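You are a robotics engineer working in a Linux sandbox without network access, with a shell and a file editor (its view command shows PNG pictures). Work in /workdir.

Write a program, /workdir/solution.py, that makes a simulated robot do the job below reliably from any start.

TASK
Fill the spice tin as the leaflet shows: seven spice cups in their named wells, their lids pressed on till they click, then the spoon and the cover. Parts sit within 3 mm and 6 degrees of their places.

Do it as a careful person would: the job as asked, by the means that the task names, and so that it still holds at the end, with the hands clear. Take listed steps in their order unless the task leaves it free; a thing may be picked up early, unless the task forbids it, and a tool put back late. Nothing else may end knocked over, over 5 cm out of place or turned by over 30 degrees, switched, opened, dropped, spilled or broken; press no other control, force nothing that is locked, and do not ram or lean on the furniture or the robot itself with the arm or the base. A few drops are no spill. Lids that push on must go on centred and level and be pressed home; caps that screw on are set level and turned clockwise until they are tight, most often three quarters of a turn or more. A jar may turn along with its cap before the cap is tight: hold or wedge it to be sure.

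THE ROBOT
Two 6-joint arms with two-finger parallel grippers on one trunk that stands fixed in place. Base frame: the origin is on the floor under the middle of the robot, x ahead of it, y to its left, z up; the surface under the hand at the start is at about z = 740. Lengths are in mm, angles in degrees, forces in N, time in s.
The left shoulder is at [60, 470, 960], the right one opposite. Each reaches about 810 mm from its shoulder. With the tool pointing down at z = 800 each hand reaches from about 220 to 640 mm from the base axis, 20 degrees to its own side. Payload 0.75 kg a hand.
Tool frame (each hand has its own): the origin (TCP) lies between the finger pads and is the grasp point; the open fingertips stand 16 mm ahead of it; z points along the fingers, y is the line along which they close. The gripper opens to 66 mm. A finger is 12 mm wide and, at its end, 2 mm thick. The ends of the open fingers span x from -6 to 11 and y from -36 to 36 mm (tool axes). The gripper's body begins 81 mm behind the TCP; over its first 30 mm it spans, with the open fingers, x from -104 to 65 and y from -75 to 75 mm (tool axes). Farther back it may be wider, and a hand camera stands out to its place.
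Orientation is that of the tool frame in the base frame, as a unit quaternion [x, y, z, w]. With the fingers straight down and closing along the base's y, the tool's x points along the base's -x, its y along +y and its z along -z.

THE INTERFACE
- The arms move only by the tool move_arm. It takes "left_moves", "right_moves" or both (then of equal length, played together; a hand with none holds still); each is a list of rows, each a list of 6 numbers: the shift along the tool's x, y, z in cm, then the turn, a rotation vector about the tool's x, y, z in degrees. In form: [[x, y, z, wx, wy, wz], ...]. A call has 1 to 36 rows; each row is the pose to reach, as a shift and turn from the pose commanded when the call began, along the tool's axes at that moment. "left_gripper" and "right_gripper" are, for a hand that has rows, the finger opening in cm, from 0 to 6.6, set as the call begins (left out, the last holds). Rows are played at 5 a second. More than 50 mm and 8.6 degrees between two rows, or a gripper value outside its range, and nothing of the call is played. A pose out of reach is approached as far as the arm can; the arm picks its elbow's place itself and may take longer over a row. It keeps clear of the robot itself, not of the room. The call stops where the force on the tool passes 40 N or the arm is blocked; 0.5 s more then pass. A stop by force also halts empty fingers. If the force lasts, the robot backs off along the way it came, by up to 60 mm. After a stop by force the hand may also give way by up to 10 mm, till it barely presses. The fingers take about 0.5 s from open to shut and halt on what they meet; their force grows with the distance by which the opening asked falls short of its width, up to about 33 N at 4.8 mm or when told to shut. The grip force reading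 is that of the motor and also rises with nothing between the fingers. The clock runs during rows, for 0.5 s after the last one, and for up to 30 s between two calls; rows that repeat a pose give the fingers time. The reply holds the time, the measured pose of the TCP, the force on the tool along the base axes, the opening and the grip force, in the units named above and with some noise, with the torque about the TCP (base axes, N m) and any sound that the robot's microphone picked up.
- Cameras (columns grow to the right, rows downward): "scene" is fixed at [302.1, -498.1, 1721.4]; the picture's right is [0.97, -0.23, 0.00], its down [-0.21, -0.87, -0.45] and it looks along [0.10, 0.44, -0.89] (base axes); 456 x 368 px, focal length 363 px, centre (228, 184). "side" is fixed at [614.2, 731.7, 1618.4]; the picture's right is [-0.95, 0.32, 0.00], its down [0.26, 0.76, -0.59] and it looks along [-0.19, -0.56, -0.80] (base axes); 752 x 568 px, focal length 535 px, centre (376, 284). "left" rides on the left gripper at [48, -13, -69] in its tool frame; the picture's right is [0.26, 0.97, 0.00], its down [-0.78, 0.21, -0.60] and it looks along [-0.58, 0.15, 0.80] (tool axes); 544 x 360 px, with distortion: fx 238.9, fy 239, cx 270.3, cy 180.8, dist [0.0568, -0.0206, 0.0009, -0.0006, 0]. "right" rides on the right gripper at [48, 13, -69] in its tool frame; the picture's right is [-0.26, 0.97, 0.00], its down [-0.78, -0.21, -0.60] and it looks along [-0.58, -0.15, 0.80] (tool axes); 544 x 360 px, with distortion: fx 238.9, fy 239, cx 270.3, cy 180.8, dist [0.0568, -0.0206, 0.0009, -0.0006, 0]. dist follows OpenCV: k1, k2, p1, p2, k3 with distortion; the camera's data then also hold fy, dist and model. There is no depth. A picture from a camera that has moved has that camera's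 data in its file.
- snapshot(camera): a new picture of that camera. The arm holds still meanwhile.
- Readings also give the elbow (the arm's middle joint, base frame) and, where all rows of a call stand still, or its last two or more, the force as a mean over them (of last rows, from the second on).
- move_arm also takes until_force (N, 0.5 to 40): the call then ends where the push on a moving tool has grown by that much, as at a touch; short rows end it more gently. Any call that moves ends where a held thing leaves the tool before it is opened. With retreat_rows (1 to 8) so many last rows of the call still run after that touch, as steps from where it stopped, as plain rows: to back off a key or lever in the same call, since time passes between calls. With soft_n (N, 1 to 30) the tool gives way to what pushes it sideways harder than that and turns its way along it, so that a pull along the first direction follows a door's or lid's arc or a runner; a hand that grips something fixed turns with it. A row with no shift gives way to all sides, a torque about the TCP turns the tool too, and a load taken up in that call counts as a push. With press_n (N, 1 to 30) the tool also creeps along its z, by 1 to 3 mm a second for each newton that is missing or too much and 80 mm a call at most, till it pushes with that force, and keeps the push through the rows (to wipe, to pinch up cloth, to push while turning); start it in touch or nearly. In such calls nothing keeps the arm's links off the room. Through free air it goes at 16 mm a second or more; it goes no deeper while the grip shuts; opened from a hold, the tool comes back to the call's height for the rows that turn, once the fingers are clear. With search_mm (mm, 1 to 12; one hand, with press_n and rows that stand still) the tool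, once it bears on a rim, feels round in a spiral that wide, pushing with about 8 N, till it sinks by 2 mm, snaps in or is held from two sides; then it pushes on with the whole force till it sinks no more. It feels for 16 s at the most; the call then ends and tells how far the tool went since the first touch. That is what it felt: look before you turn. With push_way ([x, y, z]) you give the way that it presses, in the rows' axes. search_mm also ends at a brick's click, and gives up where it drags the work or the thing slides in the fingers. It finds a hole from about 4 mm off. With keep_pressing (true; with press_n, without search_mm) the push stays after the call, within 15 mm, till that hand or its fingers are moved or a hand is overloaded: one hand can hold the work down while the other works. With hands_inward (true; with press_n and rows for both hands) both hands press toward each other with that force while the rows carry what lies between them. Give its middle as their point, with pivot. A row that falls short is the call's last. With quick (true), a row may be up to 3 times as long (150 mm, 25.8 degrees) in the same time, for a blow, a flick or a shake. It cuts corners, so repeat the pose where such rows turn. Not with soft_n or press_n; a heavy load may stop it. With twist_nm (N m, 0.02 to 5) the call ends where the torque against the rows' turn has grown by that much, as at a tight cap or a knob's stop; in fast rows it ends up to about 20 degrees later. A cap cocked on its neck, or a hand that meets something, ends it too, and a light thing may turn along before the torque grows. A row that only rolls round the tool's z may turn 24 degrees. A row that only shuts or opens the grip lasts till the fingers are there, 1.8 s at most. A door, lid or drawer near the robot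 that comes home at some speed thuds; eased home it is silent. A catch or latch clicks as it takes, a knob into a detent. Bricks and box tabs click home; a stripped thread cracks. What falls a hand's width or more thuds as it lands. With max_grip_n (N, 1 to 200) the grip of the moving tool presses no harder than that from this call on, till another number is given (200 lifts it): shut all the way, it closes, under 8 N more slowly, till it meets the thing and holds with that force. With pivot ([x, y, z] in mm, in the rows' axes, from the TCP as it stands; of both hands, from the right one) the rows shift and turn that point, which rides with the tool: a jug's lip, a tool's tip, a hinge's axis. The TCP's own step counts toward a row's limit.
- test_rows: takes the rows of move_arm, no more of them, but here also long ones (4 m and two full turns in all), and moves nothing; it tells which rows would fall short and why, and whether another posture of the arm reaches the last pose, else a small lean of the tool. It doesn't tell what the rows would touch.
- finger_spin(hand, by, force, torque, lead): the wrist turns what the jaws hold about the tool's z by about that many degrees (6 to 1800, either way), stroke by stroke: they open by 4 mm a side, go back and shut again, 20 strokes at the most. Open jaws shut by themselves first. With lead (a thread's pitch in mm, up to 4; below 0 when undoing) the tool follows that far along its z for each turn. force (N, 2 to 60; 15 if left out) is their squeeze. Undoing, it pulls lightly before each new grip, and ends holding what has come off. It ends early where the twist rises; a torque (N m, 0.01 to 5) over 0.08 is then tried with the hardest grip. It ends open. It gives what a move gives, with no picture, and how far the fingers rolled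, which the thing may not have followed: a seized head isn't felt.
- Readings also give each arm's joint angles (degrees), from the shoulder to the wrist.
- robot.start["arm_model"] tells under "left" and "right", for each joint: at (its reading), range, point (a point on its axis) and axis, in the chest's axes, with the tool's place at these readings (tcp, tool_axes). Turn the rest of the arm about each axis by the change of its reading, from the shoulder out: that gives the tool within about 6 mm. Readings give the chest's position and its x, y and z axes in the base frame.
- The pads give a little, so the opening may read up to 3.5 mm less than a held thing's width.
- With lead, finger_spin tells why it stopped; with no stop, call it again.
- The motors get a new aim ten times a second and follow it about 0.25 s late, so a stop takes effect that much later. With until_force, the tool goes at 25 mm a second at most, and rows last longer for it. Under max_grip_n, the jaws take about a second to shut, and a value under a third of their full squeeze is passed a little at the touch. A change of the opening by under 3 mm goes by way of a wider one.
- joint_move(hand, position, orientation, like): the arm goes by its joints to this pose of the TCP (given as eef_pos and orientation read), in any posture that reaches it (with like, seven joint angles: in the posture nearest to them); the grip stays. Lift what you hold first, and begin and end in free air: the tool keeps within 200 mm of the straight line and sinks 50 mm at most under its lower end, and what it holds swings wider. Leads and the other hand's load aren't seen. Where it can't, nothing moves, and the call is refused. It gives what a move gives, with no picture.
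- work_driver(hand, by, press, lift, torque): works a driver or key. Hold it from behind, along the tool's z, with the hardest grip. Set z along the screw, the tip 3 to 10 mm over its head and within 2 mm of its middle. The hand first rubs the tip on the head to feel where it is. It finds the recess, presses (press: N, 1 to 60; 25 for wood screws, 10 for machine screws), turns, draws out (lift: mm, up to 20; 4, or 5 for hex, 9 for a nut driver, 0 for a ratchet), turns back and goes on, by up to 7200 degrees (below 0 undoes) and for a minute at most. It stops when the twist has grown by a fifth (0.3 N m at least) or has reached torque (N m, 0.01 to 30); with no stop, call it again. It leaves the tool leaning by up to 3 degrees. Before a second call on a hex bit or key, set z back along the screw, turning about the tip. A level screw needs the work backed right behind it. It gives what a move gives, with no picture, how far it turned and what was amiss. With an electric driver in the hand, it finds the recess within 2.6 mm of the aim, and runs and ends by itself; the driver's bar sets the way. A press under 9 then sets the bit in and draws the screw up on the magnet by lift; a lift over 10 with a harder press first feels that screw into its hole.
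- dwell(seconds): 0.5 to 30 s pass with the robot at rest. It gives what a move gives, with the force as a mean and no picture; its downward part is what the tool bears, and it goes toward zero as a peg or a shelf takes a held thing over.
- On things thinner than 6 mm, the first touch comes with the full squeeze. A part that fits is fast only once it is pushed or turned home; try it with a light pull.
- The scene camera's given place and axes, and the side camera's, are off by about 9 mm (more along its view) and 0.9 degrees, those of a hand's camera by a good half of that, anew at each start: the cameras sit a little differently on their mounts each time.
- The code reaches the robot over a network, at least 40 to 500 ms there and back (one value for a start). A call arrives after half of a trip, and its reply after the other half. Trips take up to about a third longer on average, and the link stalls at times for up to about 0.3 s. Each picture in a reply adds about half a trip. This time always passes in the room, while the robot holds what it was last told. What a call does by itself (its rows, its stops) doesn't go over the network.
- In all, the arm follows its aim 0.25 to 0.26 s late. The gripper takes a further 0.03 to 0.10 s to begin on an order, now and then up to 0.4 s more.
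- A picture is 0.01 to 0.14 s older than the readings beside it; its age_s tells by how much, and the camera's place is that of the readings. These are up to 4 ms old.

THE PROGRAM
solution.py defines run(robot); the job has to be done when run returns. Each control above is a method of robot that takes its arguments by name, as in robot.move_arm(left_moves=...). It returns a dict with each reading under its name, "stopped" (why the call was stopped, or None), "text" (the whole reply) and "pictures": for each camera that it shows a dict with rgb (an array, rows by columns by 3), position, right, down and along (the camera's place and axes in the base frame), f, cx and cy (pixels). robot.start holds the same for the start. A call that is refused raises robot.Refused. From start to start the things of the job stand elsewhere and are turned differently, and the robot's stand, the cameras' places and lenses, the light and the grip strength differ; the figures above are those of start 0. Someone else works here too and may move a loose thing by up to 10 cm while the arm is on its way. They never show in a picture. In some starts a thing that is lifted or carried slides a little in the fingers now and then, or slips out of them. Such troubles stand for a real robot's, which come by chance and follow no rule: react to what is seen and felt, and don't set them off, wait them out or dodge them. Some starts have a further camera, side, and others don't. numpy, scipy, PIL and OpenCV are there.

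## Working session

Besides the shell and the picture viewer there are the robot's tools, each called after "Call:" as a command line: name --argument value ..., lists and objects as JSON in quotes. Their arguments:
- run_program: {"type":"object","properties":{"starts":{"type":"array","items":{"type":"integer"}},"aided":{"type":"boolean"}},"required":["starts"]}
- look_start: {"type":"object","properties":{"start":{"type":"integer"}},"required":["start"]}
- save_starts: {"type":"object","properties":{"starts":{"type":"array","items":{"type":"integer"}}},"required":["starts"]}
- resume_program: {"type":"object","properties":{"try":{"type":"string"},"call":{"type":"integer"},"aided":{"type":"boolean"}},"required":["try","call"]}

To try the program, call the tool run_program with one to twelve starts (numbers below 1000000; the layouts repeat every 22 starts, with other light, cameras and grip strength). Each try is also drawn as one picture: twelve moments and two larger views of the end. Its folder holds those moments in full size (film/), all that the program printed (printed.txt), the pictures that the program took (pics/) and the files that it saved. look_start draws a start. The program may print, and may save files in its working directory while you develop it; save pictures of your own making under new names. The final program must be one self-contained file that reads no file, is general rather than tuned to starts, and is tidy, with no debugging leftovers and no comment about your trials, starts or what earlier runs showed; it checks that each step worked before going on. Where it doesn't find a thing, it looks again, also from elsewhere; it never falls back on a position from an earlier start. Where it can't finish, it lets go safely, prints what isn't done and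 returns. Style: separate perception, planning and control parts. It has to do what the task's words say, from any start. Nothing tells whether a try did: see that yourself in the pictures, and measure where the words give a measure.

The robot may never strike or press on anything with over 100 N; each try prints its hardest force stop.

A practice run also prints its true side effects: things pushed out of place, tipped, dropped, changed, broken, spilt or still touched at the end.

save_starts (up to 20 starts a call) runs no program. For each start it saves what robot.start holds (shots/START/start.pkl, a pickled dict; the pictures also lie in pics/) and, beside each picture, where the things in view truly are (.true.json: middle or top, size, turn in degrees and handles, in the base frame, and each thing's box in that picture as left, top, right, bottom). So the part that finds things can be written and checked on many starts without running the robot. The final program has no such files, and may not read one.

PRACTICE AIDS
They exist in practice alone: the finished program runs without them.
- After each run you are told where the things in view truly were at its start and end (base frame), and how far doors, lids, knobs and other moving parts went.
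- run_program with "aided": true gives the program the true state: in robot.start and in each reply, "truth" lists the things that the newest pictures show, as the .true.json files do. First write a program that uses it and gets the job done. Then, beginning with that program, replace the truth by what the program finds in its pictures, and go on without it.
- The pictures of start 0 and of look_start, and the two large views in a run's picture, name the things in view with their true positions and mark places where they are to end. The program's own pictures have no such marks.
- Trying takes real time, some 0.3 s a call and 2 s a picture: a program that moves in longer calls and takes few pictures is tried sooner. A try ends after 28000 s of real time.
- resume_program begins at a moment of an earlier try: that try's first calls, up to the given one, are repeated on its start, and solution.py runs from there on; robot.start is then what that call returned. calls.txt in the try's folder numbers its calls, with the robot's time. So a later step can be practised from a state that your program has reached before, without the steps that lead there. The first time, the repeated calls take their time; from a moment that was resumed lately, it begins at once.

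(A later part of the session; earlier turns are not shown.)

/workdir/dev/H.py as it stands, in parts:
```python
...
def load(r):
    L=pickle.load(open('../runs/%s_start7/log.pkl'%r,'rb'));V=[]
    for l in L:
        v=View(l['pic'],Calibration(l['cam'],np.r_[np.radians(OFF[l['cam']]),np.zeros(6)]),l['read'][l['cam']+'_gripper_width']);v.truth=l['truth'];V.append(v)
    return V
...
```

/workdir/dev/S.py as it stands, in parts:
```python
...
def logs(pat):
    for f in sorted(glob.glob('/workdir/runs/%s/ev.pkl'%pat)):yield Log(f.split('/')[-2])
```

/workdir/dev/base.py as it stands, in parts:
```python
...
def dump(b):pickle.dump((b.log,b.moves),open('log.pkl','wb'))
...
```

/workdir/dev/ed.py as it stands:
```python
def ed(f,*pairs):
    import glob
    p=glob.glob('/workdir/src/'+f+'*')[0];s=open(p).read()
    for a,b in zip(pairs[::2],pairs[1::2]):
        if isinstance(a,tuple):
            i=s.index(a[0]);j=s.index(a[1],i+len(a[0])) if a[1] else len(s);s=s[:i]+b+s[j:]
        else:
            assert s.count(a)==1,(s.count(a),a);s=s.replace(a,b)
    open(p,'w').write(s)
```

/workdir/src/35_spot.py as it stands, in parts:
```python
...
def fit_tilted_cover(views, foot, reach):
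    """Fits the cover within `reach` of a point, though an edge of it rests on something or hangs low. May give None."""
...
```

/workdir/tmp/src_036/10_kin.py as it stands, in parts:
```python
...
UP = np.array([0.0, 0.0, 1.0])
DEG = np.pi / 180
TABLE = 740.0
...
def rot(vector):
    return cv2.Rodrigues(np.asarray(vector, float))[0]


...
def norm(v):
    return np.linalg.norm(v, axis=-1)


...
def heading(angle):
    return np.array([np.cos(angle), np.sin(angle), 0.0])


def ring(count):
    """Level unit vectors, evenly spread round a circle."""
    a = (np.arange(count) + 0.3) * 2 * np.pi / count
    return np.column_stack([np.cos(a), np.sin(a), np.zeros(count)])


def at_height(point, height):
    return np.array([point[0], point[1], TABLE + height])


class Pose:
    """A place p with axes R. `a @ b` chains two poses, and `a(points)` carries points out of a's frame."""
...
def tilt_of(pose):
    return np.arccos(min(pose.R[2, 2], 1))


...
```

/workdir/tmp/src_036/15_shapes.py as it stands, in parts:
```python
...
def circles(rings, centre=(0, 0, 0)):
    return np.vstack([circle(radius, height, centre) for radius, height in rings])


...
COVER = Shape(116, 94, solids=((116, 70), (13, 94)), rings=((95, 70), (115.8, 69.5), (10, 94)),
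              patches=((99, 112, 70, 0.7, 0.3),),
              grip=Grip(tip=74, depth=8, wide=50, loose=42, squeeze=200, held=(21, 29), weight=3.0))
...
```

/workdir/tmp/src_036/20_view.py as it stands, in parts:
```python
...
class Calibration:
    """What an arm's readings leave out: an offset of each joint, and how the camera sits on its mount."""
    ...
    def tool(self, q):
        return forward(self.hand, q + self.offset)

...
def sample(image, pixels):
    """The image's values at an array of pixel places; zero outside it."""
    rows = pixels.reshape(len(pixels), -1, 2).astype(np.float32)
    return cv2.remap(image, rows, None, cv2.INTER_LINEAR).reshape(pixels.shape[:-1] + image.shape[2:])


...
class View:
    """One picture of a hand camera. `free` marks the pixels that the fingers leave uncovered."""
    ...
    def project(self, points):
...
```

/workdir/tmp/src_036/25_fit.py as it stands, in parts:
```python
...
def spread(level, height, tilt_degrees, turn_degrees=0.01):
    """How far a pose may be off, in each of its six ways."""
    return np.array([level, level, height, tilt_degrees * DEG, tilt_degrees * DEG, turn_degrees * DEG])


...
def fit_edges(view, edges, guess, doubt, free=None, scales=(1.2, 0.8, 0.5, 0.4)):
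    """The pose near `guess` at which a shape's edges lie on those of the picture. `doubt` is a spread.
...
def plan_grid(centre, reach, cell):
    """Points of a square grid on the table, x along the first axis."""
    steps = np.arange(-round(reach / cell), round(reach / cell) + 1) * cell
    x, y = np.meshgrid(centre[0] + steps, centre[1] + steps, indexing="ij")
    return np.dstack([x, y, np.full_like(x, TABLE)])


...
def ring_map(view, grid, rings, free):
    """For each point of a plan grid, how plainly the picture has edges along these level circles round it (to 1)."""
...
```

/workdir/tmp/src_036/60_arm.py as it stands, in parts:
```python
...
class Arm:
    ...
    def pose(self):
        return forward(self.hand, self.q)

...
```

```bash
cd /workdir; for n in 3 200; do echo == $n; sed -n '/BRING cover/,$p' runs/038_start$n/trace.txt | grep -v "set_fingers\|settle\|track_tin\|RECOVER\| = \|fit_held\|PUT\|GRASP\|injected" | cut -c1-150 | tail -62; done
```

```text
== 3
 739  431   CLOSE_IN cover[ 473.1 -149.5  755.5] leg(right c7 l22 h80>96 [ 489.9 -281.3  740. ])
 751  433    look v108 right [ 472.5 -156.2  930.7] w 66.0 tin cover [473.0, -149.0, 801.0] tilt 7
 751  433    fit_part v108 ? [ 473.1 -149.5  755.5] 40 -> fit([ 473.1 -150.8  755.6] t0.0 s0.22/0.60)
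 751  433    fit_tilted_cover [ 473.1 -149.5  755.5] 25 -> [ 471.3 -139.1  755.9]
 753  435    look v109 right [ 471.5 -154.9  882.5] w 49.9 tin cover [473.0, -149.0, 801.0] tilt 7
 753  435    fit_part v109 ? [ 472.8 -149.3  755.3] 40 -> fit([ 471.4 -136.1  755.5] t0.0 s0.40/0.46)
 753  435    fit_tilted_cover [ 472.8 -149.3  755.3] 25 -> [ 471.4 -139.3  755.8]
 759  439    lower [ 472.  -155.2  845.1] -> -0.19 [ 472.  -155.   844.9] F [0.8 1.3 2.9] w 49.9
 766  443    look v110 right [ 491.  -284.9  888.2] w 25.3 tin cover [489.0, -278.0, 844.0] tilt 8
 766  443    fit_part v110 COVER [ 490.4 -278.9  798.5] 6 -> fit([ 489.8 -280.5  798.4] t0.4 s0.38/0.25)
 770  446    lower [ 490.4 -287.   828.7] -> 2.74 [ 492.  -285.6  831.4] F [-4.3 -0.9  1. ] w 25.3
 776  450   CLOSE_IN cover[ 491.8 -279.   740. ] leg(right c2 l28 h84>79 tin)
 778  452    look v111 right [ 491.7 -285.2  914.1] w 66.0 tin cover [491.0, -283.0, 787.0] tilt 0
 778  452    fit_part v111 ? [ 491.8 -279.   740. ] 40 -> fit([ 491.6 -279.2  741.5] t0.0 s0.94/0.68)
 780  454    look v112 right [ 491.2 -286.   866.5] w 49.9 tin cover [491.0, -283.0, 787.0] tilt 0
 780  454    fit_part v112 ? [ 491.6 -279.2  740. ] 40 -> fit([ 491.7 -279.6  741.3] t0.0 s0.91/0.48)
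 786  458    lower [ 491.  -285.9  829.5] -> 0.25 [ 491.2 -285.9  829.8] F [1.8 0.  3.4] w 49.9
 789  460   ## DROP 36.04274543112599
 803  469    FIND_AGAIN cover[ 477.6 -134.6  740. ]
 806  471     look v113 right [ 498.9 -180.9  930.4] w 65.8 tin cover [486.0, -149.0, 801.0] tilt 7
 808  473     look v114 right [ 449.  -107.5  928.8] w 65.8 tin cover [486.0, -149.0, 801.0] tilt 7
 811  475     look v115 right [ 500.7 -108.2  927.9] w 65.8 tin cover [486.0, -149.0, 801.0] tilt 7
 811  475   CLOSE_IN cover[ 483.6 -149.9  740. ] leg(right c2 l28 h85>79 tin)
 816  477    look v116 right [ 482.  -156.1  914.3] w 65.8 tin cover [486.0, -149.0, 801.0] tilt 7
 816  477    fit_part v116 ? [ 483.6 -149.9  740. ] 40 -> fit([ 483.7 -150.3  739.4] t0.0 s0.22/0.68)
 816  477    fit_tilted_cover [ 483.6 -149.9  740. ] 25 -> [ 483.5 -140.1  755.9]
 816  477   CLOSE_IN cover[ 485.6 -150.   755.3] leg(right c8 l22 h79>90 [ 489.9 -281.3  740. ])
 819  479    look v117 right [ 484.4 -157.3  929.6] w 65.8 tin cover [486.0, -149.0, 801.0] tilt 7
 819  479    fit_part v117 ? [ 485.6 -150.   755.3] 40 -> fit([ 486.1 -151.3  755.3] t0.0 s0.25/0.59)
 819  479    fit_tilted_cover [ 485.6 -150.   755.3] 25 -> [ 483.6 -139.7  755.7]
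 822  481    look v118 right [ 484.7 -155.8  882. ] w 49.7 tin cover [486.0, -149.0, 801.0] tilt 7
 822  481    fit_part v118 ? [ 485.8 -149.8  755.1] 40 -> fit([ 486.2 -151.7  754.7] t0.0 s0.26/0.47)
 822  481    fit_tilted_cover [ 485.8 -149.8  755.1] 25 -> [ 483.8 -140.2  755.9]
 828  485    lower [ 484.8 -155.9  845.2] -> 0.23 [ 484.9 -156.3  845.4] F [0.7 0.2 3.1] w 49.7
 834  489    look v119 right [ 489.7 -286.1  887.9] w 25.3 tin cover [489.0, -278.0, 844.0] tilt 8
 834  489    fit_part v119 COVER [ 489.4 -279.1  798.7] 6 -> fit([ 489.5 -281.1  792.6] t0.2 s0.17/0.30)
 839  492    lower [ 489.8 -288.   828.6] -> 2.84 [ 491.1 -287.2  831.4] F [-5.2  0.   1.4] w 25.3
 845  496   CLOSE_IN cover[ 491.7 -280.   740. ] leg(right c2 l28 h84>79 tin)
 847  498    look v120 right [ 491.9 -287.5  915. ] w 66.0 tin cover [491.0, -284.0, 787.0] tilt 0
 847  498    fit_part v120 ? [ 491.7 -280.   740. ] 40 -> fit([ 491.3 -279.9  741.6] t0.0 s0.91/0.66)
 849  500    look v121 right [ 491.2 -286.9  866.4] w 49.9 tin cover [491.0, -284.0, 787.0] tilt 0
 849  500    fit_part v121 ? [ 491.3 -279.9  740. ] 40 -> fit([ 491.4 -280.2  741.6] t0.0 s0.90/0.48)
 855  504    lower [ 490.7 -286.5  829.5] -> 0.81 [ 491.7 -286.8  830.3] F [-3.4 -0.9  1.7] w 49.9
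 857  506   ## DROP off
 863  508   look v122 right [427.6  52.7 918.4] w 25.3 tin cover [432.0, 56.0, 877.0] tilt 0
 863  508   fit_part v122 COVER [429.4  59.8 828.8] 6 -> fit([429.8  59.7 830.3] t0.4 s0.97/0.25)
 868  511   lower [436.3  49.6 856. ] -> 0.82 [436.7  50.  856.8] F [ 0.  -0.5  1.1] w 25.3
 873  515   CHECK cover[437.7  56.2 754. ]
 873  516    look v123 right [439.2  48.5 908.1] w 66.0 tin cover [444.0, 53.0, 807.0] tilt 9
 873  516    fit_part v123 COVER [429.7  58.8 754. ] 8 -> fit([432.9  57.9 760.2] t2.0 s0.50/0.59)
 873  516   CLOSE_IN cover[429.7  58.8 740. ] leg(left c2 l22 h-84>-84 tin)
 884  519    look v124 left [428.2  64.5 914.2] w 65.8 tin cover [444.0, 53.0, 807.0] tilt 9
 884  519    fit_part v124 ? [429.7  58.8 740. ] 40 -> fit([447.6  56.  738.9] t0.0 s0.27/0.59)
 884  519    fit_tilted_cover [429.7  58.8 740. ] 25 -> [434.7  58.4 760.3]
 884  519    FIND_AGAIN cover[429.7  58.8 740. ]
 888  521     look v125 left [450.1  -0.5 929.7] w 65.8 tin cover [444.0, 53.0, 807.0] tilt 9
 893  523     look v126 left [348.2  73.3 929.4] w 65.8 cup lid [377.0, 95.0, 793.0] tilt 0
 899  525     look v127 left [400.  74. 930.] w 65.8 tin cover [444.0, 53.0, 807.0] tilt 9
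 899  525     fit_tilted_cover [429.7  58.8 740. ] 100 -> [435.4  58.1 759.9]
 899  525   TOW cover[447.2  55.  759. ]
 899  525    !! tow Impasse('the cover or its place is out of reach')
 899  525   !! bring Impasse('the cover or its place is out of reach')
== 200
1437  738     look v206 right [ 553.1 -241.5  999.3] w 65.7 tin cover [569.0, -259.0, 811.0] tilt 13
1440  740     look v207 right [ 551.6 -316.8 1001. ] w 65.7 tin cover [569.0, -259.0, 811.0] tilt 13
1444  742     look v208 right [ 304.3 -316.7  998.9] w 65.7 tin cover [569.0, -259.0, 811.0] tilt 13
1447  744     look v209 right [ 302.5 -168.4  998.9] w 65.7 cup lid [470.0, -102.0, 793.0] tilt 0
1447  744     fit_tilted_cover [ 507.3 -729.9  750.3] 100 -> [ 573.9 -481.4  735. ]
1447  744   CLOSE_IN cover[ 573.1 -546.3  740. ] leg(right c2 l28 h40>70 tin)
1467  746    look v210 right [ 567.1 -550.2  914.9] w 65.7 tin cover [569.0, -259.0, 811.0] tilt 13
1467  746    fit_part v210 ? [ 573.1 -546.3  740. ] 40 -> fit([ 562.2 -571.2  739.9] t0.0 s0.10/0.76)
1467  746    fit_tilted_cover [ 573.1 -546.3  740. ] 25 -> None
1467  746    FIND_AGAIN cover[ 573.1 -546.3  740. ]
1471  748     look v211 right [ 552.4 -542.2  929.7] w 65.7 tin cover [569.0, -259.0, 811.0] tilt 13
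1477  750     look v212 right [ 552.3 -541.3  930.3] w 65.7 tin cover [569.0, -259.0, 811.0] tilt 13
1480  752     look v213 right [ 604.8 -466.1  930.5] w 65.7 tin cover [569.0, -259.0, 811.0] tilt 13
1480  752     fit_tilted_cover [ 573.1 -546.3  740. ] 100 -> [ 498.3 -486.4  806.9]
1480  752   CLOSE_IN cover[ 497.4 -567.4  740. ] leg(right c2 l28 h47>70 tin)
1492  754    look v214 right [ 493.6 -573.5  914. ] w 65.7 tin cover [569.0, -259.0, 811.0] tilt 13
1492  754    fit_part v214 ? [ 497.4 -567.4  740. ] 40 -> fit([ 492.9 -584.5  740.1] t0.0 s0.09/0.73)
1492  754    fit_tilted_cover [ 497.4 -567.4  740. ] 25 -> None
1492  754    FIND_AGAIN cover[ 497.4 -567.4  740. ]
1496  756     look v215 right [ 401.9 -617.1  929.9] w 65.7 tin cover [569.0, -259.0, 811.0] tilt 13
1500  758     look v216 right [ 552.7 -543.1  930.9] w 65.7 tin cover [569.0, -259.0, 811.0] tilt 13
1507  760     look v217 right [ 552.4 -466.8  930.3] w 65.7 tin cover [569.0, -259.0, 811.0] tilt 13
1507  760     fit_tilted_cover [ 497.4 -567.4  740. ] 100 -> [ 440.7 -493.9  810.7]
1507  760   CLOSE_IN cover[ 440.  -575.8  740. ] leg(right c2 l28 h50>70 tin)
1520  762    look v218 right [ 436.  -580.8  915.9] w 65.7 tin cover [569.0, -259.0, 811.0] tilt 13
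1520  762    fit_part v218 ? [ 440.  -575.8  740. ] 40 -> fit([ 442.3 -587.5  740.1] t0.0 s0.06/0.72)
1520  762    fit_tilted_cover [ 440.  -575.8  740. ] 25 -> None
1520  762    FIND_AGAIN cover[ 440.  -575.8  740. ]
1523  764     look v219 right [ 352.6 -542.4  929.3] w 65.7 tin cover [569.0, -259.0, 811.0] tilt 13
1526  766     look v220 right [ 401.7 -543.3  929.7] w 65.7 tin cover [569.0, -259.0, 811.0] tilt 13
1530  768     look v221 right [ 502.2 -541.4  930.9] w 65.7 tin cover [569.0, -259.0, 811.0] tilt 13
1530  768     fit_tilted_cover [ 440.  -575.8  740. ] 100 -> [ 403.  -493.   814.8]
1530  768   CLOSE_IN cover[ 402.2 -574.9  740. ] leg(right c2 l28 h49>70 tin)
1541  770    look v222 right [ 399.6 -578.   914.9] w 65.7 tin cover [569.0, -259.0, 811.0] tilt 13
1541  770    fit_part v222 ? [ 402.2 -574.9  740. ] 40 -> fit([ 398.4 -598.4  740.2] t0.0 s0.08/0.76)
1541  770    fit_tilted_cover [ 402.2 -574.9  740. ] 25 -> None
1541  770    FIND_AGAIN cover[ 402.2 -574.9  740. ]
1546  772     look v223 right [ 452.3 -541.6  929.6] w 65.7 tin cover [569.0, -259.0, 811.0] tilt 13
1549  774     look v224 right [ 351.4 -541.8  928.2] w 65.7 tin cover [569.0, -259.0, 811.0] tilt 13
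1553  776     look v225 right [ 352.3 -543.1  930.8] w 65.7 tin cover [569.0, -259.0, 811.0] tilt 13
1553  776     fit_tilted_cover [ 402.2 -574.9  740. ] 100 -> [ 405.6 -634.5  808. ]
1553  776   CLOSE_IN cover[ 406.4 -552.6  740. ] leg(right c2 l28 h53>70 tin)
1565  778    look v226 right [ 402.8 -557.1  914.4] w 65.7 tin cover [569.0, -259.0, 811.0] tilt 13
1565  778    fit_part v226 ? [ 406.4 -552.6  740. ] 40 -> fit([ 400.7 -571.7  740.2] t0.0 s0.08/0.76)
1565  778    fit_tilted_cover [ 406.4 -552.6  740. ] 25 -> [ 436.8 -546.8  808.5]
1565  778    FIND_AGAIN cover[ 406.4 -552.6  740. ]
1570  780     look v227 right [ 453.4 -466.6  930.4] w 65.7 tin cover [569.0, -259.0, 811.0] tilt 13
1572  782     look v228 right [ 402.3 -541.3  928.1] w 65.7 tin cover [569.0, -259.0, 811.0] tilt 13
1577  784     look v229 right [ 352.4 -543.2  929.2] w 65.7 tin cover [569.0, -259.0, 811.0] tilt 13
1577  784     fit_tilted_cover [ 406.4 -552.6  740. ] 100 -> [ 299.6 -492.5  811.7]
1577  784   CLOSE_IN cover[ 298.7 -574.4  740. ] leg(right c2 l22 h81>70 tin)
1590  786    look v230 right [ 297.8 -581.7  916.2] w 65.7 tin cover [569.0, -259.0, 811.0] tilt 13
1590  786    fit_part v230 ? [ 298.7 -574.4  740. ] 40 -> fit([ 301.  -574.2  739.9] t0.0 s0.14/0.64)
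1590  786    fit_tilted_cover [ 298.7 -574.4  740. ] 25 -> None
1590  786    FIND_AGAIN cover[ 298.7 -574.4  740. ]
1593  788     look v231 right [ 353.  -467.7  931.5] w 65.7 tin cover [569.0, -259.0, 811.0] tilt 13
1601  790     look v232 right [ 351.8 -541.6  930.4] w 65.7 tin cover [569.0, -259.0, 811.0] tilt 13
1603  792     look v233 right [ 351.8 -541.7  928.4] w 65.7 tin cover [569.0, -259.0, 811.0] tilt 13
1603  792     fit_tilted_cover [ 298.7 -574.4  740. ] 100 -> [ 257.7 -533.8  764. ]
1603  792   TOW cover[ 193.9 -533.3  740. ]
1603  792    !! tow Impasse('the cover or its place is out of reach')
1603  792   !! bring Impasse('the cover or its place is out of reach')
```

```bash
cd /workdir && sed -n '/BRING cover/,$p' runs/038_start200/trace.txt | grep -v "set_fingers\|settle\|track_tin\|RECOVER\| = \|fit_held\|PUT\|GRASP\|injected" | cut -c1-150 | awk '/DROP/{n++} n==3' | head -14; for n in 0 3 6 11 13 16 19 200; do echo == $n; sed -n '/BRING cover/,$p' runs/038_start$n/trace.txt | awk '/DROP/{printf "%s ",substr($5,1,4); w=1} w&&/look.*w 6.*tin cover/{printf "tilt %s; ",$NF; w=0} /!!/&&!/injected/{printf "!! "}' ; echo; done
```

```text
 984  573   ## DROP 28.46000422981955
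 995  582    FIND_AGAIN cover[ 565.1 -278.   740. ]
 998  584     look v129 right [ 504.1 -317.4  929.8] w 65.7 tin cover [569.0, -259.0, 811.0] tilt 13
1002  586     look v130 right [ 601.4 -319.5  930. ] w 65.7 tin cover [569.0, -259.0, 811.0] tilt 13
1007  588     look v131 right [ 603.2 -243.5  928.6] w 65.7 tin cover [569.0, -259.0, 811.0] tilt 13
1007  588     fit_tilted_cover [ 565.1 -278.   740. ] 100 -> [ 640.6 -418.9  797.5]
1007  588   CLOSE_IN cover[ 562.9 -427.1  740. ] leg(right c2 l28 h59>70 tin)
1018  590    look v132 right [ 560.9 -432.5  915.1] w 65.7 tin cover [569.0, -259.0, 811.0] tilt 13
1018  590    fit_part v132 ? [ 562.9 -427.1  740. ] 40 -> fit([ 556.6 -400.4  740. ] t0.0 s0.05/0.67)
1018  590    fit_tilted_cover [ 562.9 -427.1  740. ] 25 -> [ 569.3 -456.7  794.4]
1018  590    FIND_AGAIN cover[ 562.9 -427.1  740. ]
1022  592     look v133 right [ 603.  -392.4  929.2] w 65.7 tin cover [569.0, -259.0, 811.0] tilt 13
1024  594     look v134 right [ 551.9 -393.9  931.1] w 65.7 tin cover [569.0, -259.0, 811.0] tilt 13
1029  596     look v135 right [ 554.3 -468.9  929.5] w 65.7 tin cover [569.0, -259.0, 811.0] tilt 13
== 0
3.87 tilt 7; 11.5 tilt 7; 35.7 tilt 12; !! !! off tilt 7; !! !! 
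== 3
4.20 tilt 0; 14.8 tilt 7; 36.0 tilt 7; off tilt 9; !! !! 
== 6
6.74 tilt 7; 12.5 tilt 7; 37.3 tilt 7; off tilt 8; !! !! 
== 11
7.48 tilt 7; 14.0 tilt 7; 31.2 tilt 7; off tilt 0; 
== 13
7.92 tilt 7; 18.2 tilt 7; 32.0 tilt 12; off tilt 11; !! !! 
== 16
7.58 tilt 8; 12.6 tilt 7; 31.7 tilt 12; off tilt 8; !! !! 
== 19
3.36 tilt 7; 10.1 tilt 7; 37.8 tilt 16; off tilt 4; !! !! 
== 200
5.59 tilt 7; 15.3 tilt 7; 28.4 tilt 13; !! !! 
```

```bash
cd /workdir/dev && cat > t68.py <<'E'
from P import *
cv2.setNumThreads(1)
out=[]
for L in logs('038_*'):
    i0=[e['pic'] for e in L.ev if e['name']=='bring'][-1]
    for i in range(i0+1,len(L.pics)):
        l=L.pics[i];t=[t for t in l['truth'] if t['name']=='tin cover']
        if t:out.append((L.name,i,l['hand'],L.C[l['hand']].errors,l['pic'],l['opening'],t[0]))
pickle.dump(out,open('/workdir/tmp/cov.pkl','wb'));print(len(out),out[0][-1])
E
python t68.py
```

```text
329 {'name': 'tin cover', 'centre': [550.0, -210.0, 787.0], 'size': [232.0, 232.0, 94.0], 'yaw': -90.0, 'tilt': 0, 'foot_top_z': [740.0, 834.0]}
```

```bash
cd /workdir/dev && python - <<'E'
from ed import ed
ed('35',('def fit_tilted_cover(','def under_knob'),'''def fit_tilted_cover(views, foot, reach):
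    """The cover's pose within `reach` of a point, though an edge of it rests on something; or None."""
    def is_sound(fit):
        lowest = fit.pose(ring(24) * COVER.radius - top)[:, 2].min() - TABLE
        return fit.support > 0.55 and fit.seen > 0.25 and tilt_of(fit.pose) < 25 * DEG and -8 < lowest < 55

    top, guesses = UP * 70, plan_grid(foot, reach, 25.0).reshape(-1, 3) + UP * max(foot[2] - TABLE, 18)
    fits = [fit_edges(view, circles(COVER.rings) - top, Pose(guess + top), spread(30, 20, 10),
                      scales=(9, 9, 6, 6, 4, 3, 2, 1.2, 0.8, 0.5, 0.4)) for view in views for guess in guesses]
    fit = max(filter(is_sound, fits), key=lambda fit: fit.support * fit.seen, default=None)
    return fit and fit.pose @ Pose(-top)


''')
E
cat > t69.py <<'E'
from P import *
cv2.setNumThreads(1)
D=pickle.load(open('/workdir/tmp/cov.pkl','rb'));rng=np.random.default_rng(0);reach=int(sys.argv[1]);off=float(sys.argv[2]);n=ok=0
for name,i,hand,err,p,op,t in D:
    p=dict(p);p['rgb']=cv2.imdecode(np.frombuffer(p['rgb'],np.uint8),1);v=View(p,Calibration(hand,err),op);c=np.array(t['centre'])
    if op<40 or (t['tilt']<2 and i%3):continue
    sight=(sample(v.free,v.project(c+ring(40)*105+UP*23))>.9).mean()
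    g=at_height(c,0)+heading(rng.uniform(0,7))*rng.uniform(0,off)
    if sight<.3:
        if i%3:continue
        g=at_height(v.tool.p,0)
    f=fit_tilted_cover([v],g,reach);good=f and norm(f(UP*47)-c)<7 and abs(tilt_of(f)/DEG-t['tilt'])<1.6
    n+=sight>=.3;ok+=bool(good)
    if not good and (f or sight>=.3):print(name,i,'tilt',t['tilt'],'sight %.2f'%sight,f and ('WRONG',f(UP*47)-c,round(tilt_of(f)/DEG,1)))
print(ok,n)
E
(time python t69.py 25 12) > ../tmp/a.txt 2>&1 & (time python t69.py 100 70) > ../tmp/b.txt 2>&1; wait; cat ../tmp/a.txt ../tmp/b.txt
```

```text
038_start0 117 tilt 12 sight 0.40 None
038_start0 119 tilt 12 sight 0.40 None
038_start0 126 tilt 7 sight 0.65 None
038_start0 130 tilt 7 sight 0.45 None
038_start13 102 tilt 0 sight 0.45 None
038_start13 115 tilt 7 sight 0.38 None
038_start13 123 tilt 12 sight 0.45 None
038_start13 126 tilt 11 sight 0.57 None
038_start16 96 tilt 0 sight 0.50 None
038_start19 102 tilt 0 sight 0.62 None
038_start19 114 tilt 16 sight 0.75 None
038_start19 116 tilt 16 sight 0.82 None
038_start19 119 tilt 16 sight 0.35 None
038_start19 121 tilt 16 sight 0.82 None
038_start19 122 tilt 16 sight 0.60 None
038_start19 123 tilt 16 sight 0.72 None
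038_start19 124 tilt 16 sight 0.55 None
038_start19 125 tilt 16 sight 0.40 None
038_start19 132 tilt 4 sight 0.35 ('WRONG', array([2.5 , 0.23, 3.09]), np.float64(1.6))
038_start200 117 tilt 0 sight 0.68 ('WRONG', array([-1.28, -7.76, -1.65]), np.float64(0.1))
038_start200 119 tilt 7 sight 0.75 ('WRONG', array([ 0.  , -7.4 , -0.82]), np.float64(7.4))
038_start200 120 tilt 7 sight 0.70 ('WRONG', array([-0.61, -7.82, -1.63]), np.float64(7.2))
038_start200 121 tilt 7 sight 0.80 ('WRONG', array([-0.56, -7.71, -0.86]), np.float64(6.8))
038_start200 122 tilt 7 sight 0.57 ('WRONG', array([-0.27, -7.37, -1.01]), np.float64(7.2))
038_start200 123 tilt 7 sight 0.50 ('WRONG', array([-0.28, -7.34, -1.4 ]), np.float64(7.3))
038_start200 124 tilt 7 sight 0.72 ('WRONG', array([-0.12, -8.41, -2.04]), np.float64(6.7))
038_start200 125 tilt 7 sight 0.60 ('WRONG', array([-0.38, -8.22, -1.26]), np.float64(7.2))
038_start200 126 tilt 7 sight 0.68 None
038_start200 127 tilt 7 sight 0.60 ('WRONG', array([-0.03, -8.48, -1.53]), np.float64(7.0))
038_start200 128 tilt 7 sight 0.45 ('WRONG', array([ 0.13, -8.28, -1.77]), np.float64(7.0))
038_start200 129 tilt 13 sight 0.65 ('WRONG', array([ 0.25, -8.46, -1.12]), np.float64(12.6))
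038_start200 130 tilt 13 sight 0.82 ('WRONG', array([ 0.69, -8.25, -1.23]), np.float64(12.5))
038_start200 131 tilt 13 sight 0.75 ('WRONG', array([ 0.46, -8.05, -1.98]), np.float64(12.5))
038_start200 132 tilt 13 sight 0.33 ('WRONG', array([  0.3 , -12.06, -25.58]), np.float64(2.0))
038_start200 133 tilt 13 sight 0.47 None
038_start200 134 tilt 13 sight 0.33 ('WRONG', array([ 0.36, -8.88, -1.62]), np.float64(13.3))
038_start200 137 tilt 13 sight 0.53 ('WRONG', array([ 0.22, -9.68, -3.52]), np.float64(12.0))
038_start200 138 tilt 13 sight 0.38 ('WRONG', array([-0.25, -9.62, -0.84]), np.float64(12.5))
038_start200 141 tilt 13 sight 0.45 ('WRONG', array([ 0.36, -9.01, -4.45]), np.float64(12.0))
038_start200 150 tilt 13 sight 0.33 ('WRONG', array([ 0.83, -7.43, -9.56]), np.float64(10.0))
038_start200 154 tilt 13 sight 0.30 ('WRONG', array([ 3.01, -6.3 , -9.4 ]), np.float64(10.8))
038_start200 155 tilt 13 sight 0.62 ('WRONG', array([-1.58, -9.65, -1.84]), np.float64(12.7))
038_start200 160 tilt 13 sight 0.75 ('WRONG', array([ 0.7 , -9.12, -0.81]), np.float64(12.6))
038_start200 161 tilt 13 sight 1.00 ('WRONG', array([  0.04, -10.23,  -2.18]), np.float64(12.5))
038_start200 162 tilt 13 sight 0.72 ('WRONG', array([ 0.99, -7.53, -0.94]), np.float64(12.5))
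038_start200 163 tilt 13 sight 0.38 ('WRONG', array([ 0.56, -7.5 , -2.64]), np.float64(12.7))
038_start200 165 tilt 13 sight 0.70 ('WRONG', array([ 0.24, -7.5 , -1.04]), np.float64(12.6))
038_start200 166 tilt 13 sight 0.70 ('WRONG', array([ 0.46, -7.24, -0.88]), np.float64(12.7))
038_start200 167 tilt 13 sight 0.45 ('WRONG', array([-0.11, -9.1 , -1.35]), np.float64(12.6))
038_start200 171 tilt 13 sight 0.62 ('WRONG', array([-1.38, -9.78, -2.03]), np.float64(12.6))
038_start200 182 tilt 13 sight 0.62 ('WRONG', array([-1.57, -9.57, -2.2 ]), np.float64(12.6))
038_start200 185 tilt 13 sight 0.40 ('WRONG', array([ -0.41, -10.68,  -0.44]), np.float64(12.5))
038_start200 187 tilt 13 sight 0.82 ('WRONG', array([ 0.56, -9.25, -1.6 ]), np.float64(12.5))
038_start200 188 tilt 13 sight 0.80 ('WRONG', array([ 0.68, -8.63, -1.03]), np.float64(12.7))
038_start200 189 tilt 13 sight 0.72 None
038_start200 190 tilt 13 sight 0.30 ('WRONG', array([  3.16,  -9.64, -10.15]), np.float64(10.7))
038_start200 199 tilt 13 sight 0.53 ('WRONG', array([ -2.24, -11.52,  -2.25]), np.float64(12.5))
038_start200 202 tilt 13 sight 0.47 ('WRONG', array([ -0.42, -10.25,  -2.59]), np.float64(11.8))
038_start200 203 tilt 13 sight 0.30 None
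038_start200 204 tilt 13 sight 0.85 None
038_start200 205 tilt 13 sight 0.68 ('WRONG', array([ 0.64, -8.33, -0.96]), np.float64(12.7))
038_start200 206 tilt 13 sight 0.78 ('WRONG', array([ 0.87, -7.89, -0.69]), np.float64(12.6))
038_start200 207 tilt 13 sight 0.72 ('WRONG', array([ 0.6 , -8.45, -1.52]), np.float64(12.6))
038_start200 220 tilt 13 sight 0.30 ('WRONG', array([ 2.77, -6.39, -9.51]), np.float64(10.8))
038_start200 221 tilt 13 sight 0.33 ('WRONG', array([ 0.49, -7.97, -9.13]), np.float64(10.0))
038_start200 225 tilt 13 sight 0.62 ('WRONG', array([-1.68, -9.88, -2.06]), np.float64(12.6))
038_start200 229 tilt 13 sight 0.60 ('WRONG', array([-2.17, -9.71, -1.63]), np.float64(12.7))
038_start3 99 tilt 0 sight 0.47 None
038_start6 100 tilt 7 sight 0.57 None
038_start6 112 tilt 7 sight 0.45 ('WRONG', array([-4.93,  5.41, -0.05]), np.float64(7.4))
135 205

real	1m3.629s
user	1m2.775s
sys	0m0.126s
038_start0 111 tilt 0 sight 0.60 None
038_start0 113 tilt 12 sight 0.60 None
038_start0 117 tilt 12 sight 0.40 None
038_start0 118 tilt 12 sight 0.57 None
038_start0 119 tilt 12 sight 0.40 None
038_start0 121 tilt 12 sight 0.38 None
038_start0 126 tilt 7 sight 0.65 None
038_start0 130 tilt 7 sight 0.45 ('WRONG', array([ 0.25, -3.38, -2.8 ]), np.float64(9.2))
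038_start13 103 tilt 7 sight 0.65 None
038_start13 107 tilt 7 sight 0.40 None
038_start13 117 tilt 0 sight 0.72 None
038_start13 123 tilt 12 sight 0.45 None
038_start13 126 tilt 11 sight 0.57 None
038_start16 96 tilt 0 sight 0.50 None
038_start16 106 tilt 7 sight 0.65 None
038_start16 114 tilt 12 sight 0.65 None
038_start16 118 tilt 12 sight 0.45 None
038_start16 124 tilt 8 sight 0.55 None
038_start16 126 tilt 8 sight 0.50 None
038_start19 108 tilt 7 sight 0.42 None
038_start19 114 tilt 16 sight 0.75 None
038_start19 115 tilt 16 sight 0.70 None
038_start19 116 tilt 16 sight 0.82 None
038_start19 119 tilt 16 sight 0.35 None
038_start19 120 tilt 16 sight 0.50 None
038_start19 121 tilt 16 sight 0.82 None
038_start19 123 tilt 16 sight 0.72 None
038_start19 124 tilt 16 sight 0.55 None
038_start19 125 tilt 16 sight 0.40 None
038_start19 132 tilt 4 sight 0.35 ('WRONG', array([2.5 , 0.23, 3.09]), np.float64(1.6))
038_start200 117 tilt 0 sight 0.68 ('WRONG', array([-1.28, -7.75, -1.65]), np.float64(0.1))
038_start200 119 tilt 7 sight 0.75 ('WRONG', array([ 0.  , -7.4 , -0.82]), np.float64(7.4))
038_start200 120 tilt 7 sight 0.70 ('WRONG', array([-0.61, -7.82, -1.63]), np.float64(7.2))
038_start200 121 tilt 7 sight 0.80 ('WRONG', array([-0.56, -7.71, -0.86]), np.float64(6.8))
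038_start200 122 tilt 7 sight 0.57 ('WRONG', array([-0.27, -7.37, -1.01]), np.float64(7.2))
038_start200 123 tilt 7 sight 0.50 ('WRONG', array([-0.28, -7.34, -1.4 ]), np.float64(7.3))
038_start200 124 tilt 7 sight 0.72 ('WRONG', array([-0.12, -8.41, -2.04]), np.float64(6.7))
038_start200 125 tilt 7 sight 0.60 ('WRONG', array([-0.38, -8.22, -1.26]), np.float64(7.2))
038_start200 126 tilt 7 sight 0.68 ('WRONG', array([ 0.29, -8.51, -1.55]), np.float64(7.1))
038_start200 127 tilt 7 sight 0.60 ('WRONG', array([-0.03, -8.48, -1.53]), np.float64(7.0))
038_start200 128 tilt 7 sight 0.45 None
038_start200 129 tilt 13 sight 0.65 ('WRONG', array([ 0.25, -8.46, -1.12]), np.float64(12.6))
038_start200 130 tilt 13 sight 0.82 None
038_start200 131 tilt 13 sight 0.75 ('WRONG', array([ 0.46, -8.05, -1.98]), np.float64(12.5))
038_start200 132 tilt 13 sight 0.33 ('WRONG', array([ 0.02, -8.86, -1.65]), np.float64(13.3))
038_start200 133 tilt 13 sight 0.47 ('WRONG', array([-0.01, -8.96, -2.46]), np.float64(12.5))
038_start200 134 tilt 13 sight 0.33 ('WRONG', array([ 0.35, -8.88, -1.62]), np.float64(13.3))
038_start200 137 tilt 13 sight 0.53 ('WRONG', array([ 0.23, -9.66, -3.54]), np.float64(12.0))
038_start200 138 tilt 13 sight 0.38 ('WRONG', array([-0.24, -9.62, -0.84]), np.float64(12.5))
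038_start200 141 tilt 13 sight 0.45 ('WRONG', array([ 0.36, -9.04, -4.42]), np.float64(12.0))
038_start200 150 tilt 13 sight 0.33 ('WRONG', array([ 0.59, -7.69, -9.26]), np.float64(10.0))
038_start200 154 tilt 13 sight 0.30 ('WRONG', array([ 2.95, -6.34, -9.34]), np.float64(10.8))
038_start200 155 tilt 13 sight 0.62 ('WRONG', array([-1.54, -9.62, -1.87]), np.float64(12.6))
038_start200 160 tilt 13 sight 0.75 ('WRONG', array([ 0.7 , -9.12, -0.81]), np.float64(12.6))
038_start200 161 tilt 13 sight 1.00 ('WRONG', array([  0.04, -10.23,  -2.18]), np.float64(12.5))
038_start200 162 tilt 13 sight 0.72 ('WRONG', array([ 0.99, -7.53, -0.93]), np.float64(12.5))
038_start200 163 tilt 13 sight 0.38 ('WRONG', array([ 0.38, -7.75, -3.09]), np.float64(12.7))
038_start200 165 tilt 13 sight 0.70 ('WRONG', array([ 0.23, -7.5 , -1.04]), np.float64(12.6))
038_start200 166 tilt 13 sight 0.70 ('WRONG', array([ 0.45, -7.24, -0.88]), np.float64(12.7))
038_start200 167 tilt 13 sight 0.45 ('WRONG', array([-0.11, -9.1 , -1.36]), np.float64(12.6))
038_start200 171 tilt 13 sight 0.62 ('WRONG', array([-1.43, -9.84, -1.99]), np.float64(12.6))
038_start200 182 tilt 13 sight 0.62 ('WRONG', array([-1.51, -9.51, -2.25]), np.float64(12.6))
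038_start200 185 tilt 13 sight 0.40 ('WRONG', array([ -0.4 , -10.64,  -0.47]), np.float64(12.5))
038_start200 187 tilt 13 sight 0.82 ('WRONG', array([ 0.56, -9.25, -1.6 ]), np.float64(12.5))
038_start200 188 tilt 13 sight 0.80 ('WRONG', array([ 0.68, -8.63, -1.03]), np.float64(12.7))
038_start200 189 tilt 13 sight 0.72 None
038_start200 190 tilt 13 sight 0.30 ('WRONG', array([  3.07,  -9.61, -10.01]), np.float64(10.7))
038_start200 199 tilt 13 sight 0.53 ('WRONG', array([ -2.24, -11.51,  -2.25]), np.float64(12.5))
038_start200 202 tilt 13 sight 0.47 ('WRONG', array([ -0.4 , -10.25,  -2.58]), np.float64(11.8))
038_start200 203 tilt 13 sight 0.30 None
038_start200 204 tilt 13 sight 0.85 ('WRONG', array([ 1.15, -8.37, -1.47]), np.float64(12.4))
038_start200 205 tilt 13 sight 0.68 ('WRONG', array([ 0.64, -8.33, -0.96]), np.float64(12.7))
038_start200 206 tilt 13 sight 0.78 ('WRONG', array([ 0.87, -7.89, -0.69]), np.float64(12.6))
038_start200 207 tilt 13 sight 0.72 ('WRONG', array([ 0.6 , -8.45, -1.52]), np.float64(12.6))
038_start200 220 tilt 13 sight 0.30 ('WRONG', array([ 2.81, -6.35, -9.55]), np.float64(10.8))
038_start200 221 tilt 13 sight 0.33 ('WRONG', array([ 0.42, -8.07, -9.02]), np.float64(10.1))
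038_start200 225 tilt 13 sight 0.62 ('WRONG', array([-1.7 , -9.9 , -2.04]), np.float64(12.6))
038_start200 229 tilt 13 sight 0.60 ('WRONG', array([-2.14, -9.69, -1.65]), np.float64(12.7))
038_start3 99 tilt 0 sight 0.47 None
038_start3 107 tilt 7 sight 0.55 None
038_start3 109 tilt 7 sight 0.42 None
038_start3 111 tilt 0 sight 0.65 None
038_start3 118 tilt 7 sight 0.40 None
038_start6 112 tilt 7 sight 0.45 ('WRONG', array([-4.93,  5.41, -0.05]), np.float64(7.4))
038_start6 121 tilt 8 sight 0.75 None
038_start6 123 tilt 8 sight 0.53 None
119 205

real	9m1.409s
user	8m55.947s
sys	0m0.275s
```

```bash
cd /workdir/dev && python - <<'E'
from ed import ed
ed('25','cell, total = grid[1, 0, 0] - grid[0, 0, 0], 0','cell, total = norm(grid[1, 0] - grid[0, 0]), 0')
ed('35',('def fit_tilted_cover(','def under_knob'),'''def fit_tilted_cover(views, foot, reach):
    """The cover's pose within `reach` of a point, though an edge of it rests on something; or None."""
    def is_sound(fit):
        lowest = fit.pose(ring(24) * COVER.radius - top)[:, 2].min() - TABLE
        return fit.support > 0.55 and fit.seen > 0.3 and tilt_of(fit.pose) < 25 * DEG and -8 < lowest < 55

    top, guesses = UP * 70, []
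    plane = plan_grid((0, 0), reach + COVER.radius + 9, 3.0) - UP * TABLE
    brim = [(radius, 0) for radius, _ in COVER.rings[:2]]
    tilts = np.vstack([np.zeros(3), ring(6) * 7, ring(12) * 14]) * DEG
    for view, tilt, rise in itertools.product(views, tilts, range(-8, 49, 8)):
        grid = Pose(at_height(foot, rise) + top, rot(tilt))(plane)
        scores = ring_map(view, grid, brim, view.free) * (norm(plane) < reach)
        guesses.append((scores.max(), view, Pose(grid.reshape(-1, 3)[scores.argmax()], rot(tilt))))
    fits = [fit_edges(view, circles(COVER.rings) - top, guess, spread(10, 10, 5), scales=(3, 3, 2, 1.2, 0.8, 0.5, 0.4))
            for _, view, guess in sorted(guesses, key=lambda guess: -guess[0])[:20]]
    fit = max(filter(is_sound, fits), key=lambda fit: fit.support * fit.seen, default=None)
    return fit and fit.pose @ Pose(-top)


''')
E
cat > t69.py <<'E'
from P import *
cv2.setNumThreads(1)
D=pickle.load(open('/workdir/tmp/cov.pkl','rb'));rng=np.random.default_rng(0);reach=int(sys.argv[1]);off=float(sys.argv[2]);n=ok=0
for name,i,hand,err,p,op,t in D:
    p=dict(p);p['rgb']=cv2.imdecode(np.frombuffer(p['rgb'],np.uint8),1);v=View(p,Calibration(hand,err),op);c=np.array(t['centre'])-[0,8*('200' in name),0]
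    if op<40 or (t['tilt']<2 and i%3) or i>165:continue
    sight=(sample(v.free,v.project(c+ring(40)*105+UP*23))>.9).mean()
    g=at_height(c,0)+heading(rng.uniform(0,7))*rng.uniform(0,off)
    if sight<.35:g=at_height(v.tool.p,0)
    f=fit_tilted_cover([v],g,reach);good=f and norm(f(UP*47)-c)<8 and abs(tilt_of(f)/DEG-t['tilt'])<1.6
    n+=sight>=.35;ok+=bool(good) and sight>=.35
    if not good and (f or sight>=.35):print(name[9:],i,'t',t['tilt'],'s%.2f'%sight,f and ('WRONG',(f(UP*47)-c).round(),round(tilt_of(f)/DEG)),end='; ')
print('\n',ok,n)
E
(time python t69.py 30 15) > ../tmp/a.txt 2>&1 & (time python t69.py 100 70) > ../tmp/b.txt 2>&1; wait; cat ../tmp/a.txt ../tmp/b.txt
```

```text
0 130 t 7 s0.45 ('WRONG', array([ 1., -3., -1.]), 9); 19 119 t 16 s0.35 None; 200 163 t 13 s0.35 None; 
 179 182

real	6m23.079s
user	5m38.279s
sys	0m2.968s
0 130 t 7 s0.45 ('WRONG', array([ 1., -3., -1.]), 9); 19 119 t 16 s0.35 None; 19 132 t 4 s0.35 ('WRONG', array([2., 0., 3.]), 2); 200 163 t 13 s0.35 None; 6 101 t 7 s0.42 None; 
 177 182

real	9m9.080s
user	8m18.260s
sys	0m6.088s
```

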